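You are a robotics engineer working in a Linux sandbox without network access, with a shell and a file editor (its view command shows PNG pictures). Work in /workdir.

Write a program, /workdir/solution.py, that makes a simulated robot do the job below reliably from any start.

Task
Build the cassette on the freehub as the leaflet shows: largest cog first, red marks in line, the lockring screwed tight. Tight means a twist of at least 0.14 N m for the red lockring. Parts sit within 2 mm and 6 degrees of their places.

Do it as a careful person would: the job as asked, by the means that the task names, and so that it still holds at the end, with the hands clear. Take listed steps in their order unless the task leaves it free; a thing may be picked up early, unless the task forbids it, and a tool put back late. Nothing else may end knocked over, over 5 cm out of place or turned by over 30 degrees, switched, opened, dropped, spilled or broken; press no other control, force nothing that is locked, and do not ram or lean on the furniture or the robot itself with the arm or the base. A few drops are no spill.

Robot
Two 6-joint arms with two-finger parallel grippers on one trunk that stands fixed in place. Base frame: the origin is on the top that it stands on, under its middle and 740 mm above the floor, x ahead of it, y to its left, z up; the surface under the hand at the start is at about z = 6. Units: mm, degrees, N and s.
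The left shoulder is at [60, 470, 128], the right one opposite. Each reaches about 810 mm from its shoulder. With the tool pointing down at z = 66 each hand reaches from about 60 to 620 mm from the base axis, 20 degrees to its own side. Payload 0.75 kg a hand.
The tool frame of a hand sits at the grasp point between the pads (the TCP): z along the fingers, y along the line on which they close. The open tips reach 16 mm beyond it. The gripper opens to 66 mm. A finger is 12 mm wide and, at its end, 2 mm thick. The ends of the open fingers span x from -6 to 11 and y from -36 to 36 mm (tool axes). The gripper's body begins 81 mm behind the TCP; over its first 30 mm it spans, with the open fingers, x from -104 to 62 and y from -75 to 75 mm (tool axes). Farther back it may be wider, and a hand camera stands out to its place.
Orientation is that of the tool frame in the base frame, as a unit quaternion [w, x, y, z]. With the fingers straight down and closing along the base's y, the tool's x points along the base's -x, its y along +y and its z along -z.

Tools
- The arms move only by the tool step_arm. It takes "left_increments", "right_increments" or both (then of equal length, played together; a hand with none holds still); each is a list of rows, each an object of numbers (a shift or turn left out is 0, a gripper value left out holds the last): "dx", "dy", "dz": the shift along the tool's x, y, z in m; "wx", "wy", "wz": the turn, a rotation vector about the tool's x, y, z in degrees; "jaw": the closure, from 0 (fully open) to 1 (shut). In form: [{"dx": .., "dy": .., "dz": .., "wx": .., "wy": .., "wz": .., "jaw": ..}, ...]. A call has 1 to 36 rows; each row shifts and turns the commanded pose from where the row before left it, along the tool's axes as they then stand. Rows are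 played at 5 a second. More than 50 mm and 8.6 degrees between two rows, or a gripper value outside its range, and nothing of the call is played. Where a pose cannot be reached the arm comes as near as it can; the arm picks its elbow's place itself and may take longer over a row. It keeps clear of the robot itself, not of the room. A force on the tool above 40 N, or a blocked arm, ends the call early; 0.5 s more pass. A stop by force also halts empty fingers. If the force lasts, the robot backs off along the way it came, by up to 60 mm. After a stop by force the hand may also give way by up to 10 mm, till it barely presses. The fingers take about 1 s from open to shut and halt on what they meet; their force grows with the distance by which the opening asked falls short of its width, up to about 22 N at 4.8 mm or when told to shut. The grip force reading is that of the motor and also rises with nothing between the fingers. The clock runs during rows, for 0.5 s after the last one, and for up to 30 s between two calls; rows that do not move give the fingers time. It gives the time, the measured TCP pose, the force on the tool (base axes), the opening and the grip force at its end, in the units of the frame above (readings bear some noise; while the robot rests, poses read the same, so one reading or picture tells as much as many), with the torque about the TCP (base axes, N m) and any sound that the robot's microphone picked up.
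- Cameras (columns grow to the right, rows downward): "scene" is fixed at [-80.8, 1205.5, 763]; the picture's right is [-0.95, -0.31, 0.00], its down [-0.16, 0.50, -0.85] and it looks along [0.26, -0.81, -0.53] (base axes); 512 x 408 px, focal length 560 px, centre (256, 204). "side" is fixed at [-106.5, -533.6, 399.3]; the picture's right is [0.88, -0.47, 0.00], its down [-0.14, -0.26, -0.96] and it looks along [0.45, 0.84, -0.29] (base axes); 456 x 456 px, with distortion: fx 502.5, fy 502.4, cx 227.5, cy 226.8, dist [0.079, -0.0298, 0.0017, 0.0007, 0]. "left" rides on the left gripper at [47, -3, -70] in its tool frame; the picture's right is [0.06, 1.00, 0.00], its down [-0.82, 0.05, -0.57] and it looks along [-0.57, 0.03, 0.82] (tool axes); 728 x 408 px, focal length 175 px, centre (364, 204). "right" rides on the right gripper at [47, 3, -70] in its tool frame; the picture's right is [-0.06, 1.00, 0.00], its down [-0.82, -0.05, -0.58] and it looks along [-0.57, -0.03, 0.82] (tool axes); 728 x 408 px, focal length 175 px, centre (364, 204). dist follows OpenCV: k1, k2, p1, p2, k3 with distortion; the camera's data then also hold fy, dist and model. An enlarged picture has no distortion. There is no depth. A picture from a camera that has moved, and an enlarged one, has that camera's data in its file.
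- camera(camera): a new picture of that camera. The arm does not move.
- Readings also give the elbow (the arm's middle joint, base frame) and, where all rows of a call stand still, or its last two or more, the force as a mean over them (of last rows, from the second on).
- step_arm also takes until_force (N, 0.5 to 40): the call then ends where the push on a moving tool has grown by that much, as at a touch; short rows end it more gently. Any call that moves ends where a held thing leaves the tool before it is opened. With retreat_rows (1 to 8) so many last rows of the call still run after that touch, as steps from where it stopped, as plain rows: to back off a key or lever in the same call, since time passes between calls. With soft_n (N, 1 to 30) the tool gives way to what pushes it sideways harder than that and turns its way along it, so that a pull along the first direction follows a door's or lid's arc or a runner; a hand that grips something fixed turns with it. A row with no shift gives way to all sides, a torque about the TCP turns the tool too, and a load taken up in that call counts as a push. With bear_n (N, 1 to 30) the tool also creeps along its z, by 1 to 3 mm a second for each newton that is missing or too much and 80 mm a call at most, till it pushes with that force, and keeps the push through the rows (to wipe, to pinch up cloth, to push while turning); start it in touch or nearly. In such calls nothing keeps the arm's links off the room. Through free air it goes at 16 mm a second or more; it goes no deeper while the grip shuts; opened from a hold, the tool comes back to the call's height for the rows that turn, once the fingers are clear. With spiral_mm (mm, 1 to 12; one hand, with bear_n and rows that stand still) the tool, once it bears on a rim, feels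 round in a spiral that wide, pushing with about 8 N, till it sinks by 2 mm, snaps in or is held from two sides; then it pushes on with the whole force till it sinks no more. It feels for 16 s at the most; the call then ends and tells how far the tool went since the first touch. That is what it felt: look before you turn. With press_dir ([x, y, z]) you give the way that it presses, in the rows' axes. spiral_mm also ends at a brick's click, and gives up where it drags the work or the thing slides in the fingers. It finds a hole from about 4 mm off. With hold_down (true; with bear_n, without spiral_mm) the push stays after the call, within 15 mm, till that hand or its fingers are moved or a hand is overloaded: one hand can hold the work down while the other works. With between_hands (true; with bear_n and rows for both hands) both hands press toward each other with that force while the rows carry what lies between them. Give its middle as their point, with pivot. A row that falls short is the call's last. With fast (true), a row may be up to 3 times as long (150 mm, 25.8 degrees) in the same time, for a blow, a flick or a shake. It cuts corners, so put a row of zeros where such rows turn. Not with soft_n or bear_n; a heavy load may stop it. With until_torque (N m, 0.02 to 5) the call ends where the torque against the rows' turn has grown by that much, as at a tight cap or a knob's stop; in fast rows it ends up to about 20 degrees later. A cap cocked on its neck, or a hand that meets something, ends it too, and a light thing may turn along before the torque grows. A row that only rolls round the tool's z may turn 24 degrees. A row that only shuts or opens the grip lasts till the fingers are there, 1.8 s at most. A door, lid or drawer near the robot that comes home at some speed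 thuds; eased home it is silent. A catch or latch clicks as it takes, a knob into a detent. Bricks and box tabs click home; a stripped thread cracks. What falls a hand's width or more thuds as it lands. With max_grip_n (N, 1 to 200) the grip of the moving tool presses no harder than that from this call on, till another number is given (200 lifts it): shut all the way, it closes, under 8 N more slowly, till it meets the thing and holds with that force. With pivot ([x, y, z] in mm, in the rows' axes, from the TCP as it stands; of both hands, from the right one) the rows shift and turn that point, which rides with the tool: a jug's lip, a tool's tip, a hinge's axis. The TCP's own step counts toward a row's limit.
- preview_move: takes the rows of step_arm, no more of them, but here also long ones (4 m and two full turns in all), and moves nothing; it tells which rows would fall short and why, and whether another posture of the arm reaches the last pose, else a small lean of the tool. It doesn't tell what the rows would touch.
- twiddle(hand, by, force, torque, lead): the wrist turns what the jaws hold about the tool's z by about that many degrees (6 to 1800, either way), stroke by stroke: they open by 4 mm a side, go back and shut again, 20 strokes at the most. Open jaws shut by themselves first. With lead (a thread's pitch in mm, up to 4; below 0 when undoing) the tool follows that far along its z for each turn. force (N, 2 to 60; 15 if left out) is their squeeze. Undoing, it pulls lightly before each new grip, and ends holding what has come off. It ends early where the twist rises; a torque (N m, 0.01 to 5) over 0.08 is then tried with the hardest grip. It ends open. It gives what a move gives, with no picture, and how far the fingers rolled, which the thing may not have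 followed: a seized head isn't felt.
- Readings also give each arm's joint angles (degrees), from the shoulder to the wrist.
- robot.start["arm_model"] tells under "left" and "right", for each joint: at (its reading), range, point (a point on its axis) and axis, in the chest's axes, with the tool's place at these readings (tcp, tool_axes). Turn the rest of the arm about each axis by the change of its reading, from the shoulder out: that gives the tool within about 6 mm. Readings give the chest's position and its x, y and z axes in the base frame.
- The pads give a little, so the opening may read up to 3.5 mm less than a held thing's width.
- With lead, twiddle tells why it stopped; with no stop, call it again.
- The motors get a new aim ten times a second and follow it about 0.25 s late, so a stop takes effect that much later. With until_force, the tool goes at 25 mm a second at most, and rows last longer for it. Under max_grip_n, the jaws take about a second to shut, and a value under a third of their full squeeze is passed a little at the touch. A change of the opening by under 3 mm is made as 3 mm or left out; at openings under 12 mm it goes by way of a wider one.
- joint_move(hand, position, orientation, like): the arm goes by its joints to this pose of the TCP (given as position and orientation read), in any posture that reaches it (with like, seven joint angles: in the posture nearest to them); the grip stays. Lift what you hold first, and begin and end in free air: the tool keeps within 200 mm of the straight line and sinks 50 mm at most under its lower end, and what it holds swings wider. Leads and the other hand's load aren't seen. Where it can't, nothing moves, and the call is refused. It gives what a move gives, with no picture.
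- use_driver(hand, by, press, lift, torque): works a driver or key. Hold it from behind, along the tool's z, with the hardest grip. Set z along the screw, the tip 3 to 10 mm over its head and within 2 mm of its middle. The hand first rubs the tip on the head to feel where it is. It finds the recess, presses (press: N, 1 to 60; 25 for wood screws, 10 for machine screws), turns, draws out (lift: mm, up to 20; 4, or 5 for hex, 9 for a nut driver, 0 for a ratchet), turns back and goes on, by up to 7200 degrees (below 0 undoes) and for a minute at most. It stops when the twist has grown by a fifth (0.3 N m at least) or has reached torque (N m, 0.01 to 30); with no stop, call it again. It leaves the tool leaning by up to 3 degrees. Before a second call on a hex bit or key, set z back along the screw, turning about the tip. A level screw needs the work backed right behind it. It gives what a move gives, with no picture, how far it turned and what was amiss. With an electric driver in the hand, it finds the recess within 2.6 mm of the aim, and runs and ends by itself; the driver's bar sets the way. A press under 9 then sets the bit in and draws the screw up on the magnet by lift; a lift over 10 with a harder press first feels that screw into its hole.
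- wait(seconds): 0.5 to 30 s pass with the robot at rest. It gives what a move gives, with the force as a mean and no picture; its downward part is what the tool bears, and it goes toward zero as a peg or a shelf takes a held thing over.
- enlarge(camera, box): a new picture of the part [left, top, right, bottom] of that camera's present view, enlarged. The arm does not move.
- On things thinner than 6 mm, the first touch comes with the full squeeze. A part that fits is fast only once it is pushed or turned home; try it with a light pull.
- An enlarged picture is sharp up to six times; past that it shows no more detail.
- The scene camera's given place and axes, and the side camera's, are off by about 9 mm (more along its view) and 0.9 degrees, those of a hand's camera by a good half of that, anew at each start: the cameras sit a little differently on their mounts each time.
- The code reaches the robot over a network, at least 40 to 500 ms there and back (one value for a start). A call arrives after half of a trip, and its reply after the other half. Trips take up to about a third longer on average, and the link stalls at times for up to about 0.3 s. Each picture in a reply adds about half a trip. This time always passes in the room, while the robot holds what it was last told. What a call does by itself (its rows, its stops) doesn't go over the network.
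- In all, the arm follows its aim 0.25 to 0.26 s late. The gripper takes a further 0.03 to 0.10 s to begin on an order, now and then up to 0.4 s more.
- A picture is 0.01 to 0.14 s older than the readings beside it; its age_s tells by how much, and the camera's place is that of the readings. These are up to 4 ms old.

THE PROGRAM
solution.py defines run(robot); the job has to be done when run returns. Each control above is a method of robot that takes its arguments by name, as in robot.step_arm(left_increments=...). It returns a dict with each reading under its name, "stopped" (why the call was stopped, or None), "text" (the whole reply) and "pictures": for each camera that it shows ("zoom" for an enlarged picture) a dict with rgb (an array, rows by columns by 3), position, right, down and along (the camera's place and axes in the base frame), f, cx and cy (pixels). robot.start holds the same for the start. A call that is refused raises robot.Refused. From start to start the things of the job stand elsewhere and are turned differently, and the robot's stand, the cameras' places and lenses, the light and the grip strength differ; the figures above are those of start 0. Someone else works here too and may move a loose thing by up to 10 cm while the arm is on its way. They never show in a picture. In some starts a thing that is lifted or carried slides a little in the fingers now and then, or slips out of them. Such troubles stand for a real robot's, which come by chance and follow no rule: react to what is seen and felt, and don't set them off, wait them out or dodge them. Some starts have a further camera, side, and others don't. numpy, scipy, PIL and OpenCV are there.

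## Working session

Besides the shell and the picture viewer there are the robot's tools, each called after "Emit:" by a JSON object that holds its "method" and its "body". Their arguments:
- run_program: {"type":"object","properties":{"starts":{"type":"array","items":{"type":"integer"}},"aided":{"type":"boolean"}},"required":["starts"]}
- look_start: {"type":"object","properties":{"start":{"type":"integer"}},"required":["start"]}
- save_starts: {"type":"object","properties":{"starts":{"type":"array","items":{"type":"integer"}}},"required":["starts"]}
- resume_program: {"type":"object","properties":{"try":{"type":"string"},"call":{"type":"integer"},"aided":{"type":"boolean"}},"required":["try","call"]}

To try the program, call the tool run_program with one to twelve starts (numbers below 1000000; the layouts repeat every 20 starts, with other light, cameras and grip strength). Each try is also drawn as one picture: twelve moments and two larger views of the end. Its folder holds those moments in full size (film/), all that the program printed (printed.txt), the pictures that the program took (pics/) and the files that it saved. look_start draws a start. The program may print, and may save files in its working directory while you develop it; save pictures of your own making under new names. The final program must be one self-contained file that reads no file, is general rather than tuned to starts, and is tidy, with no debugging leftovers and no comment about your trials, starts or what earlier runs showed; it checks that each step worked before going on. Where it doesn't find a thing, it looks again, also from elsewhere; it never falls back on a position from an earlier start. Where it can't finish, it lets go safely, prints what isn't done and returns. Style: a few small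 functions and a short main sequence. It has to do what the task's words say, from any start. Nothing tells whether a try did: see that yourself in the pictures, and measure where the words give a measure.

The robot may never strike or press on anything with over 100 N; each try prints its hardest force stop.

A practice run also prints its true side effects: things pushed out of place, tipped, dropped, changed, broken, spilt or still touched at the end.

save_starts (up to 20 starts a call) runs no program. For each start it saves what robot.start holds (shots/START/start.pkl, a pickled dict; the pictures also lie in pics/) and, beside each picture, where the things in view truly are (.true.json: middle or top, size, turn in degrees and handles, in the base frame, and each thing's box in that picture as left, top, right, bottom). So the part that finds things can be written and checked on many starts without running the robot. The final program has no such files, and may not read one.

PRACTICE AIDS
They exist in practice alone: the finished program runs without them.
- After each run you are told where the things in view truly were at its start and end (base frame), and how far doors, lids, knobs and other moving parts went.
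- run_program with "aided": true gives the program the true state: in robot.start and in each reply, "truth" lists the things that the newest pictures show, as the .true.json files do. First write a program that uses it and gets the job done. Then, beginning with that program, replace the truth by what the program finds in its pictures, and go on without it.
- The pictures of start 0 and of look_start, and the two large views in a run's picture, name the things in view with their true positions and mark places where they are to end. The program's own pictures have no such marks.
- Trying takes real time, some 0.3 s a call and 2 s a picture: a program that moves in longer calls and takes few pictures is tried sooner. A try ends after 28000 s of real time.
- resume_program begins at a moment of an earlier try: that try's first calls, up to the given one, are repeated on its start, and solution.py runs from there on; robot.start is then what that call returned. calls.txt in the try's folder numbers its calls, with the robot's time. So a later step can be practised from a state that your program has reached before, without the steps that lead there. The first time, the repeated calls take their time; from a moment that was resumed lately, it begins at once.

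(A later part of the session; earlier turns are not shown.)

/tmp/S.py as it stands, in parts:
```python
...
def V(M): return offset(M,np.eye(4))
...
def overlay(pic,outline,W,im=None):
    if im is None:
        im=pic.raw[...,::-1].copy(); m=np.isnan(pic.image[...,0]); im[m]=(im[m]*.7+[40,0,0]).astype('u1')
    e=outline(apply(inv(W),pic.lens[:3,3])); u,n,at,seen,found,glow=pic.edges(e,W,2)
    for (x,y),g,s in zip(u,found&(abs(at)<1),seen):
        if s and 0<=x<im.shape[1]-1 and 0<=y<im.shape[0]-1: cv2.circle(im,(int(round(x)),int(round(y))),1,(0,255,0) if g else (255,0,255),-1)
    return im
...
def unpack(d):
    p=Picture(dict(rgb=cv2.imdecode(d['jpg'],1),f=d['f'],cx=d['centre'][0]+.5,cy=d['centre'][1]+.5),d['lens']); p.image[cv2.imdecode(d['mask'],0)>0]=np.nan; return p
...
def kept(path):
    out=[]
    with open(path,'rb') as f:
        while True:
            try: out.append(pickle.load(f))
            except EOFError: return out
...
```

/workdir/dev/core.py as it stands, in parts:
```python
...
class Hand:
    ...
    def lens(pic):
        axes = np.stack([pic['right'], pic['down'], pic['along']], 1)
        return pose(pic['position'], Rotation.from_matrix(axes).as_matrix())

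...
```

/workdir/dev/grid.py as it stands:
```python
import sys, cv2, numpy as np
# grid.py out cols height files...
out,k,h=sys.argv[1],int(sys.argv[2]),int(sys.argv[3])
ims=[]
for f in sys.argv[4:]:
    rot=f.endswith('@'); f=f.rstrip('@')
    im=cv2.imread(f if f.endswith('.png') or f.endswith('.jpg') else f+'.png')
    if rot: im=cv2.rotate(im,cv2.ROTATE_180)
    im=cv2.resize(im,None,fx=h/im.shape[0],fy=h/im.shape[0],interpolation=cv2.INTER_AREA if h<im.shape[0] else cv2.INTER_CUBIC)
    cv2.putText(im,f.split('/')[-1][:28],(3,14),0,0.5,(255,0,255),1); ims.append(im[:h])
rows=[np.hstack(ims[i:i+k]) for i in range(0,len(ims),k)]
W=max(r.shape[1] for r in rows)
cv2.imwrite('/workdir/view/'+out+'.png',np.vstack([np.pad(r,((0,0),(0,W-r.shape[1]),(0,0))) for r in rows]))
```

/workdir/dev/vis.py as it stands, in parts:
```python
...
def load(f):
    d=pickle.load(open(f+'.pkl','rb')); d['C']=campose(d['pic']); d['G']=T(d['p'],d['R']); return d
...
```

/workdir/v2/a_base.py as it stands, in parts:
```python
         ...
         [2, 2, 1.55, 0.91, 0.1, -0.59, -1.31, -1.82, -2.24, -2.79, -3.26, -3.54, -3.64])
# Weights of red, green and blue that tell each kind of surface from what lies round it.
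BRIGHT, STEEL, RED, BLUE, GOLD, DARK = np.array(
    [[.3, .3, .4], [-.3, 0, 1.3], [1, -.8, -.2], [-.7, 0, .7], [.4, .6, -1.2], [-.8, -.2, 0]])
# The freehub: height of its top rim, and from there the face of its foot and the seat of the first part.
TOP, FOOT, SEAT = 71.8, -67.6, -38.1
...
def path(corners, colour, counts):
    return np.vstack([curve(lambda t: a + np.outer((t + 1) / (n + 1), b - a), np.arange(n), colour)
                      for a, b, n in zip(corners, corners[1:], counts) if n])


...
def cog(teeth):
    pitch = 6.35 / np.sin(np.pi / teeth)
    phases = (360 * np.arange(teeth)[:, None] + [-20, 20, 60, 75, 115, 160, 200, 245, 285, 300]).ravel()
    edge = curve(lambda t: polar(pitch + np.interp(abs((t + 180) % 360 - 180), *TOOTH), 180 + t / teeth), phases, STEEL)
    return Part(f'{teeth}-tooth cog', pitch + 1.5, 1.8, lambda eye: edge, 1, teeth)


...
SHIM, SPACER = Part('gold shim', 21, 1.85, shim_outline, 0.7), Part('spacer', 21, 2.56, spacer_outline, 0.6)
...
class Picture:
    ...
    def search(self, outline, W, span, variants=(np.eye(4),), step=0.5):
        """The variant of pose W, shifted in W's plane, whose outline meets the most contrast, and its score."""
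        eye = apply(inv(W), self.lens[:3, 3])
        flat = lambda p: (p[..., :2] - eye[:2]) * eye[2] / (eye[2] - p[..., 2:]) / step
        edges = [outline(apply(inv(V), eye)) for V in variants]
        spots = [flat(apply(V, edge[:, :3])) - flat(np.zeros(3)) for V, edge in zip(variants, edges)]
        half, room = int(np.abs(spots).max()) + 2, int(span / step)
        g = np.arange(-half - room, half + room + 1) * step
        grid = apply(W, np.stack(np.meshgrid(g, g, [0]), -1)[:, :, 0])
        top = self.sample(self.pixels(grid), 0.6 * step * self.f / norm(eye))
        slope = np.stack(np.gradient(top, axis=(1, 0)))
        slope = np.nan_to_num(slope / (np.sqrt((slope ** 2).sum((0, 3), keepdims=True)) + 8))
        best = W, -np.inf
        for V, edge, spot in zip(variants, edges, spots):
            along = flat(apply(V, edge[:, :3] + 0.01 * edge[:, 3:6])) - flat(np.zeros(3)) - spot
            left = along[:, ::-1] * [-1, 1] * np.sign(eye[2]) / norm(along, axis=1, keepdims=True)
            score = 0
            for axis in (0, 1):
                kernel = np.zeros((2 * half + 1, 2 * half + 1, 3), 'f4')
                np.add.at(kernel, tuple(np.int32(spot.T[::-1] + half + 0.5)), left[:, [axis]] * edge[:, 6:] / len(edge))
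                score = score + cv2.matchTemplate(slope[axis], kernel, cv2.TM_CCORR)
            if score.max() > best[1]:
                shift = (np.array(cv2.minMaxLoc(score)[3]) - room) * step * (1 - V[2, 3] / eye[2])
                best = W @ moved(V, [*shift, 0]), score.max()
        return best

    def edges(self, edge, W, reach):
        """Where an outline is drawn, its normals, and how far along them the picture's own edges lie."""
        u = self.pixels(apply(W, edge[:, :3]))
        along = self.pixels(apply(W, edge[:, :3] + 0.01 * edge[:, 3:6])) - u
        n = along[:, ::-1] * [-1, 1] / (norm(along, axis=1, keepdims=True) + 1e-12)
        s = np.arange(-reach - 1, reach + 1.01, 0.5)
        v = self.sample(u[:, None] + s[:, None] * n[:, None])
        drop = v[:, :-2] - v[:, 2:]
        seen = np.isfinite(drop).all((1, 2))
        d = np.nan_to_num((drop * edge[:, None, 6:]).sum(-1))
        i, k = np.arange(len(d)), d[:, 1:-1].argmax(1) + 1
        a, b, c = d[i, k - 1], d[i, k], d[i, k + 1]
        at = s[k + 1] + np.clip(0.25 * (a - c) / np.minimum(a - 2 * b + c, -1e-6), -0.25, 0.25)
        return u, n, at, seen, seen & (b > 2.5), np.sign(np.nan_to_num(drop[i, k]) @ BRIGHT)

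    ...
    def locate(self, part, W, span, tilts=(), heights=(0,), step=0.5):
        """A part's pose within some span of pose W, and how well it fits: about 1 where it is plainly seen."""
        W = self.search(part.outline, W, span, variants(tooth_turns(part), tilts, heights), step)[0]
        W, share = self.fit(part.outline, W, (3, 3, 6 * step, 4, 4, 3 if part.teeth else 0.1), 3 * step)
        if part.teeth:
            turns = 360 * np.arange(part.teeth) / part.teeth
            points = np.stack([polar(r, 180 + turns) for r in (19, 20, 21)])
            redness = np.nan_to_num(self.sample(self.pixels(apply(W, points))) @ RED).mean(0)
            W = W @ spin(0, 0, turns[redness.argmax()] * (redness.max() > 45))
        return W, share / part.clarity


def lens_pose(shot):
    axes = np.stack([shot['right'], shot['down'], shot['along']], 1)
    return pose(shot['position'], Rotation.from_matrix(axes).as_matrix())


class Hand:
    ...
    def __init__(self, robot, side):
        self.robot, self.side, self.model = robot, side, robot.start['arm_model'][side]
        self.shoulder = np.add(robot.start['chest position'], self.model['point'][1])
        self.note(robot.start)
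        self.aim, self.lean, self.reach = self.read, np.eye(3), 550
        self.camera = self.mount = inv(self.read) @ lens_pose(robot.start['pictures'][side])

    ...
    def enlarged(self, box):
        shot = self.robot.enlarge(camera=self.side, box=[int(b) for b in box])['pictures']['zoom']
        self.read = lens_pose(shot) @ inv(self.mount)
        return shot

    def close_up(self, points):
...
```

View /workdir/view/out.png

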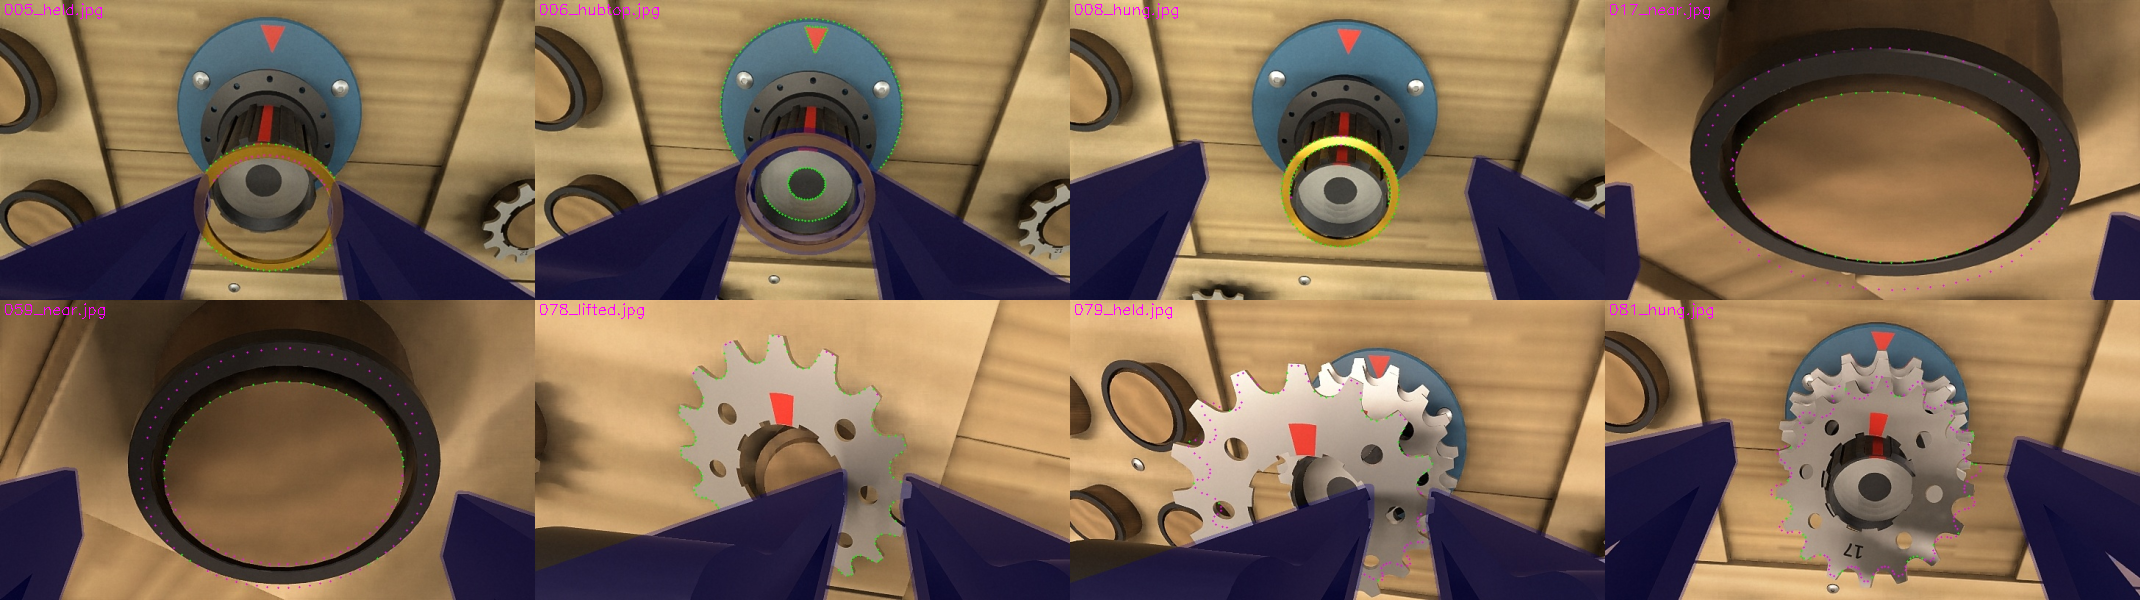

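```bash
cd /workdir && f(){ sed -E 's/ +/ /g; s/\[ /[/g' | cut -c1-150; }; grep -A40 "^19-tooth cog 0" runs/030_start0/log.txt | f | tail -31 | grep -E "held|hub|REL"; grep -A8 "^spacer 0" runs/030_start0/log.txt | f;  python - <<'EOF'
import pickle,glob
p=sorted(glob.glob('/workdir/shots/*/start.pkl'))[0]
s=pickle.load(open(p,'rb')); m=s['arm_model']['left']
print(m['range']); print(m['point']); print(m['tcp'])
EOF
ls -la --time-style=full-iso runs/030_start3/0{01,15,26,35,41,43,45,57,65,75,81,82,83,91}_*.jpg | awk '{print $7,$9}' | cut -c1-8,19-
```

```text
 held [0.57 -27.96 4.43 -1.23 -0.56 39.46] 0.84 #13
 hub [310.43 219.38 72.51 -0.23 -0.21 2.64] 0.84 miss [-1.6 2.31 7.54 0.47 0.43 0.17] 112 
 held [0.44 -27.98 4.34 -1.15 -0.56 39.26] 0.85 
 hub [310.57 219.35 72.79 -0.23 -0.25 2.47] 0.86 miss [-0.03 0.59 -0.65 0.19 0.32 -0.11] 140 #14
 held [0.38 -27.95 4.38 -1.1 -0.6 39.19] 0.89 
 hub [310.59 219.26 72.73 -0.18 -0.22 2.37] 0.86 miss [0.06 0.58 -0.63 0.2 0.26 -0.08] 152 
 held [0.34 -27.93 4.42 -1.1 -0.58 39.18] 0.89 
 hub [310.5 219.29 72.82 -0.22 -0.27 2.21] 0.86 miss [0.12 0.59 -0.72 0.25 0.34 0.07] 154 
 held [0.35 -27.97 4.36 -1.03 -0.57 39.18] 0.89 
 hub [310.6 219.3 72.75 -0.2 -0.24 2.19] 0.86 miss [0.18 0.56 -0.58 0.31 0.31 0.08] 158 
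 held [0.32 -27.96 4.37 -1.04 -0.56 39.16] 0.87 
 hub [310.53 219.32 72.78 -0.21 -0.26 2.24] 0.84 miss [0.24 0.56 -0.51 0.32 0.34 0.01] 161 
 held [0.36 -28. 4.28 -1.08 -0.56 39.14] 0.91 
 hub [310.54 219.43 72.87 -0.25 -0.27 2.27] 0.86 miss [0.22 0.51 -0.7 0.33 0.38 -0.04] 165 
 held [0.35 -28. 4.29 -1.07 -0.53 39.12] 0.89 
 hub [310.49 219.31 72.82 -0.23 -0.25 2.26] 0.86 miss [0.15 0.55 -0.65 0.33 0.39 -0.05] 166 
 RELEASE 19-tooth cog [0.15 0.55 -0.65 0.33 0.39 -0.05] up 3.7 tool [1.2 0.7 -36.84] 7 
 hub [309.76 221.56 72.63 0. 0. 2.69] 0.92 
 hub [309.76 221.67 72.8 -0. -0. 2.73] 0.88 
spacer 0 360.2 190 
 found [332.25 -140.06 24.98 0.1 1.04 -0. ] 0.79 #18
[[-175.0, 175.0], [-104.0, 70.0], [0.0, 0.0], [2.0, 178.0], [-175.0, 175.0], [-105.0, 126.0], [-175.0, 175.0]]
[[60.0, 470.0, -48.0], [60.0, 470.0, 0.0], [60.0, 470.0, 0.0], [92.5, 444.6, 303.1], [250.1, 321.6, 309.7], [328.8, 260.1, 313.0], [327.4, 260.9, 208.3]]
[326.3, 261.5, 113.3]
08:36:09 runs/030_start3/001_hub.jpg
08:41:07 runs/030_start3/015_seat.jpg
08:42:32 runs/030_start3/026_scan.jpg
08:43:06 runs/030_start3/035_scan.jpg
08:43:29 runs/030_start3/041_scan.jpg
08:43:32 runs/030_start3/043_scan.jpg
08:43:39 runs/030_start3/045_scan.jpg
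08:47:45 runs/030_start3/057_seat.jpg
08:48:23 runs/030_start3/065_scan.jpg
08:51:12 runs/030_start3/075_seat.jpg
08:53:03 runs/030_start3/081_hung.jpg
08:53:37 runs/030_start3/082_scan.jpg
08:53:37 runs/030_start3/083_scan.jpg
08:55:40 runs/030_start3/091_scan.jpg
```

```bash
cd /workdir && f(){ sed -E 's/ +/ /g; s/\[ /[/g' | cut -c1-150; }; grep "stock spacer" runs/030_start0/log.txt | f; ls runs/030_start0 | grep -v jpg; ls runs/030_start0/pics | tail -4; cat runs/030_start0/pics/$(ls runs/030_start0/pics | grep json | tail -8 | head -1); echo; sed -n '195,200p' runs/030_start0/calls.txt | cut -c1-300; uptime; python dev/grid.py out 2 300 runs/030_start0/018_* runs/030_start0/013_*
```

```text
 stock spacer [371.33 37.46 23.36 -4.33 -2.09 0. ] 0.97 
 stock spacer [370.04 105.63 20.41 -0.63 0. 0. ] 1.02 
 stock spacer [298.1 106.89 26.45 -6.68 -0.51 0. ] 0.94 
 stock spacer [230.84 108.91 20.1 -0.18 0.23 0. ] 1.02 
 stock spacer [232.03 41.09 22.82 -3.52 -2.66 0. ] 0.91 
 stock spacer [365.6 -29.92 23.26 -1.47 -5.42 0. ] 0.91 
 stock spacer [297.85 -33.69 19.4 -1.19 0.67 -0. ] 0.95 
 stock spacer [333.53 -142.22 20.45 0.58 0.17 0. ] 1.56 
calls.txt
film
film.png
kept.pkl
log.txt
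pics
printed.txt
solution.py
274_zoom.json
274_zoom.png
281_zoom.json
281_zoom.png
{"position": [295.7, 263.4, 162.7], "right": [0.5521, 0.8337, -0.0076], "down": [0.7107, -0.4658, 0.5273], "along": [0.4361, -0.2965, -0.8496], "f": 441.5, "cx": 521.4, "cy": 294.7, "age_s": 0.023}
195 297.9 s step_arm
196 298.0 s enlarge
197 300.4 s step_arm
198 302.0 s step_arm
199 303.7 s step_arm
200 303.8 s enlarge
 08:58:33 up  3:59,  0 users,  load average: 0.03, 0.18, 0.14
```

View /workdir/view/out.png

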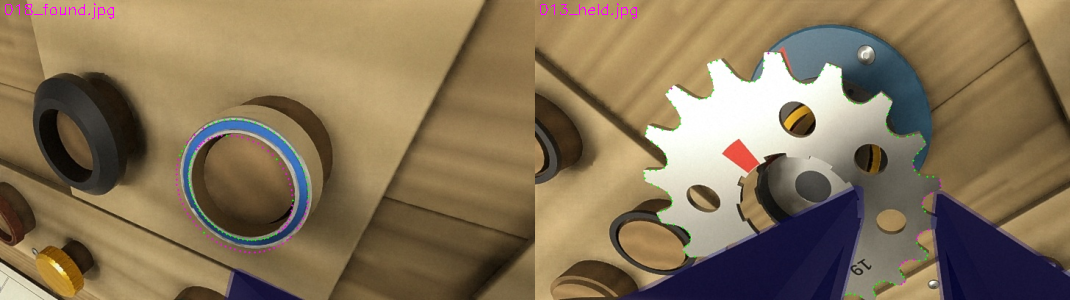

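```bash
cd /workdir && cat v2/a_base.py v2/b_job.py v2/dbg.py > /tmp/S.py && cat > dev/d1.py <<'EOF'
import sys; sys.path.insert(0,'/tmp')
from S import *
import time
K=kept('/workdir/runs/030_start3/kept.pkl')
S=[k for k in K if k['tag']=='scan' and k['part'].startswith('17')]
ims=[]
for k in S[:1]:
    pic=unpack(k['pic']); part=cog(17)
    for args in [(k['hub'],60,(10,20,30,40,50),range(0,-56,-9),1.2),(k['hub'],20,(10,20,30,40,50),range(6,-16,-6),1.0)]:
        t=time.time(); W,s=pic.locate(part,*args); print(V(inv(k['hub'])@W),s,time.time()-t, pic.f, pic.lens[:3,3]); ims.append(overlay(pic,part.outline,W))
k=[k for k in K if k['tag']=='seat'][-1]; pic=unpack(k['pic'])
t=time.time(); W,s=pic.locate(part,k['hub'],8,(10,20,30,40),np.arange(2,-12,-3),0.8); print(V(inv(k['hub'])@W),s,time.time()-t); ims.append(overlay(pic,part.outline,W))
for i,im in enumerate(ims): cv2.imwrite(f'/tmp/o{i}.jpg',im)
EOF
python dev/d1.py && python dev/grid.py out 3 400 /tmp/o0.jpg /tmp/o1.jpg /tmp/o2.jpg; grep -A2 "deepen" runs/030_start3/log.txt | sed -E 's/ +/ /g' | cut -c1-110
```

```text
[ -2.8    6.34 -11.51 -28.51 -12.08  22.5 ] 0.3764705882352941 17.715724229812622 350.6 [283.56 196.89 265.59]
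[ -7.28  -0.58   7.55  27.91 -26.09  -1.14] 0.2647058823529412 7.495347499847412 350.6 [283.56 196.89 265.59]
[ -4.58  -3.17  -2.12  22.96 -33.12  -0.88] 0.5352941176470588 8.623047351837158
 deepen 5.5 True [-0.28 0.62 -0.69 0.25 0.38 0. ] [-0.9 2. 5.7] 
 held [ 0. -27.94 4.42 0.94 -1.26 0.08] 0.8 #13
 hub [306.18 158.6 71.94 0.1 -0.52 -0.12] 0.64 miss [-1.78 0.1 8.06 -0.18 0.19 0.05] 100 
--
 deepen 4.3 False [ 0.36 0.77 -1.02 0.1 0.14 0. ] [-7.1 6.5 4.1] 
 held [ -0. -26.97 3.18 0.5 -1.59 -0.56] 0.83 #55
 hub [306.28 158.68 72.04 0.13 -0.62 -0.04] 0.73 miss [-1.67 0.43 7.86 -0.13 0.61 -0.06] 383 
--
 deepen 7.4 False [ 0.26 2.36 1.9 0.83 -0.28 -0. ] [ 0.5 1.3 -4.9] 
 held [ 0.5 -25.43 1.94 3.84 7.5 1.08] 0.24 #79
 hub [304.81 158.37 72.28 0. -0. 0.11] 0.78 
```

View /workdir/view/out.png

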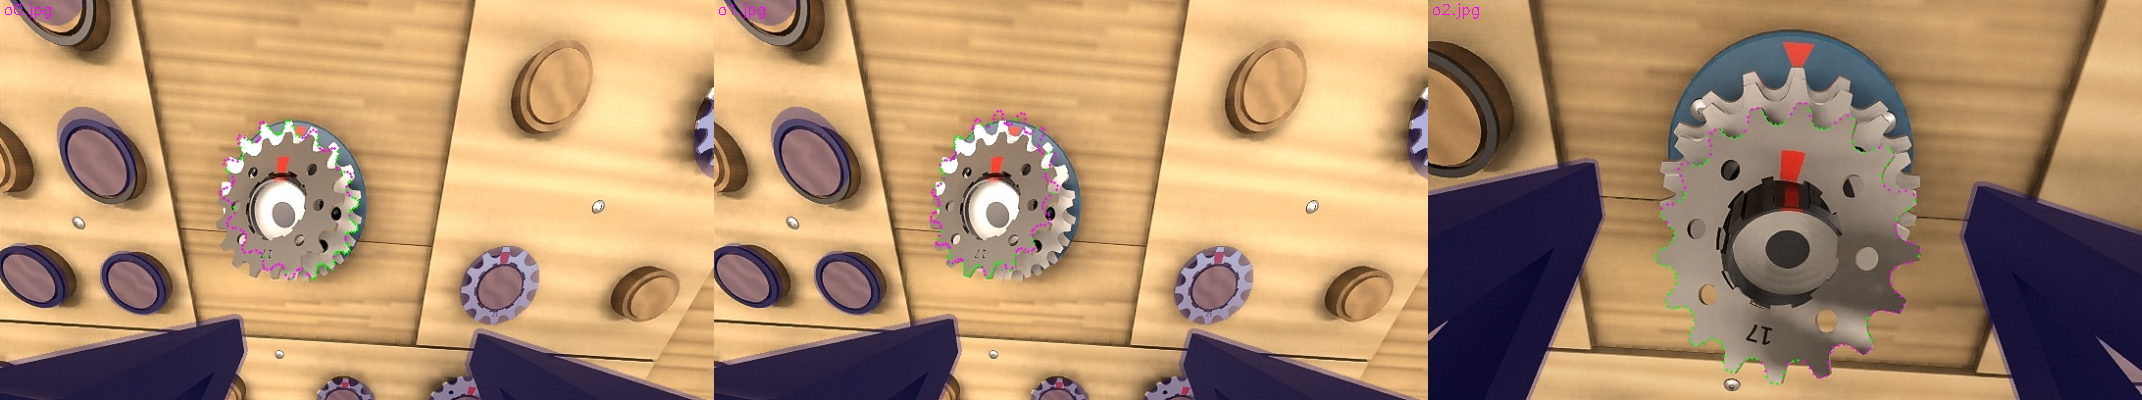

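```bash
cd /workdir && python - <<'EOF'
s=open('v2/a_base.py').read()
s=s.replace("""# Weights of red, green and blue that tell each kind of surface from what lies round it.
BRIGHT, STEEL, RED, BLUE, GOLD, DARK = np.array(
    [[.3, .3, .4], [-.3, 0, 1.3], [1, -.8, -.2], [-.7, 0, .7], [.4, .6, -1.2], [-.8, -.2, 0]])
""","""# Weights of red, green and blue that tell each kind of surface from what lies round it; steel may look darker too.
BRIGHT, STEEL, RED, BLUE, GOLD, DARK = np.array(
    [[.3, .3, .4, 0], [-.3, 0, 1.3, 1], [1, -.8, -.2, 0], [-.7, 0, .7, 0], [.4, .6, -1.2, 0], [-.8, -.2, 0, 0]])
""")
s=s.replace("""        slope = np.stack(np.gradient(top, axis=(1, 0)))
        slope = np.nan_to_num(slope / (np.sqrt((slope ** 2).sum((0, 3), keepdims=True)) + 8))
""","""        slope = np.gradient(top, axis=1) + 1j * np.gradient(top, axis=0)
        slope = np.nan_to_num(slope / (norm(slope, axis=2, keepdims=True) + 8))
        slope = np.dstack([slope, (slope ** 2).sum(2)]).astype('c8')
""")
s=s.replace("""            left = along[:, ::-1] * [-1, 1] * np.sign(eye[2]) / norm(along, axis=1, keepdims=True)
            score = 0
            for axis in (0, 1):
                kernel = np.zeros((2 * half + 1, 2 * half + 1, 3), 'f4')
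                np.add.at(kernel, tuple(np.int32(spot.T[::-1] + half + 0.5)), left[:, [axis]] * edge[:, 6:] / len(edge))
                score = score + cv2.matchTemplate(slope[axis], kernel, cv2.TM_CCORR)
""","""            left = along @ [[1j], [-1]] * np.sign(eye[2]) / norm(along, axis=1, keepdims=True)
            kernel = np.zeros((2 * half + 1, 2 * half + 1, 4), 'c8')
            np.add.at(kernel, tuple(np.int32(spot.T[::-1] + half + 0.5)), left ** [1, 1, 1, 2] * edge[:, 6:] / len(edge))
            score = sum(cv2.matchTemplate(f(slope), f(kernel), cv2.TM_CCORR) for f in (np.real, np.imag))
""")
s=s.replace("""        d = np.nan_to_num((drop * edge[:, None, 6:]).sum(-1))
""","""        d = np.nan_to_num((drop * edge[:, None, 6:9]).sum(-1))
        d = np.maximum(d, -d * edge[:, 9:])
""")
s=s.replace("np.nan_to_num(drop[i, k]) @ BRIGHT)","np.nan_to_num(drop[i, k]).sum(1))")
s=s.replace("points))) @ RED).mean(0)","points))) @ RED[:3]).mean(0)")
s=s.replace("""        self.camera = self.mount = inv(self.read)""","""        self.camera = inv(self.read)""")
s=s.replace("""        shot = self.robot.enlarge(camera=self.side, box=[int(b) for b in box])['pictures']['zoom']
        self.read = lens_pose(shot) @ inv(self.mount)
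        return shot
""","""        return self.robot.enlarge(camera=self.side, box=[int(b) for b in box])['pictures']['zoom']
""")
open('v2/a_base.py','w').write(s)
EOF
cat v2/a_base.py v2/b_job.py v2/dbg.py > /tmp/S.py && cat > dev/d1.py <<'EOF'
import sys; sys.path.insert(0,'/tmp')
from S import *
import time
ims=[]
def tst(pic,part,hub,*args):
    t=time.time(); W,s=pic.locate(part,hub,*args); print(part.name,V(inv(hub)@W),round(s,2),round(time.time()-t)); ims.append(overlay(pic,part.outline,W))
K=kept('/workdir/runs/030_start3/kept.pkl')
k=[k for k in K if k['tag']=='scan' and k['part'].startswith('17')][0]
tst(unpack(k['pic']),cog(17),k['hub'],60,(10,20,30,40,50),range(0,-56,-9),1.2)
k=[k for k in K if k['tag']=='seat'][-1]
tst(unpack(k['pic']),cog(17),k['hub'],8,(10,20,30,40),np.arange(2,-12,-3),0.8)
for run,n in (('023_start0',15),('023_start3',16)):
    K=kept(f'/workdir/runs/{run}/kept.pkl'); k=[k for k in K if k['tag']=='seat'][-1]; hub=k['hub']
    tst(unpack(k['pic']),cog(n),hub,25,(10,20,30,40,50),range(0,-21,-5),1.0)
    k=[k for k in K if k['tag']=='scan'][0]
    tst(unpack(k['pic']),cog(n),hub,60,(10,20,30,40,50),range(0,-56,-9),1.2)
for run in ('023_start1','023_start2'):
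    K=kept(f'/workdir/runs/{run}/kept.pkl'); k=[k for k in K if k['tag']=='seat' and k['part']=='spacer'][0]
    tst(unpack(k['pic']),SPACER,k['hub'],8,(10,20,30,40),np.arange(2,-35,-3),0.7)
for i,im in enumerate(ims): cv2.imwrite(f'/tmp/o{i}.jpg',im)
EOF
python dev/d1.py && python dev/grid.py out 4 300 /tmp/o[0-7].jpg
```

```text
17-tooth cog [ -2.81   6.36 -11.51 -28.22 -12.21  22.55] 0.41 25
17-tooth cog [ -4.67  -3.14  -1.98  22.83 -33.05  -0.91] 0.76 12
15-tooth cog [ 22.71 -17.11   0.25  -4.06  49.55   9.97] 0.27 15
15-tooth cog [ -9.94 -14.57  -0.27  38.25  -8.08 -41.04] 0.27 23
16-tooth cog [ -0.48   2.08 -22.17   1.25  -8.22  48.85] 0.28 15
16-tooth cog [-2.92  7.6  -8.32 30.22 -1.86  4.31] 0.34 24
spacer [  9.62  -0.16 -11.08   4.78  -5.97   0.1 ] 0.88 4
spacer [  8.78   2.03 -11.23 -11.    -0.3    0.03] 0.53 4/tmp/S.py:175: RuntimeWarning: invalid value encountered in divide
  slope = np.nan_to_num(slope / (norm(slope, axis=2, keepdims=True) + 8))
```

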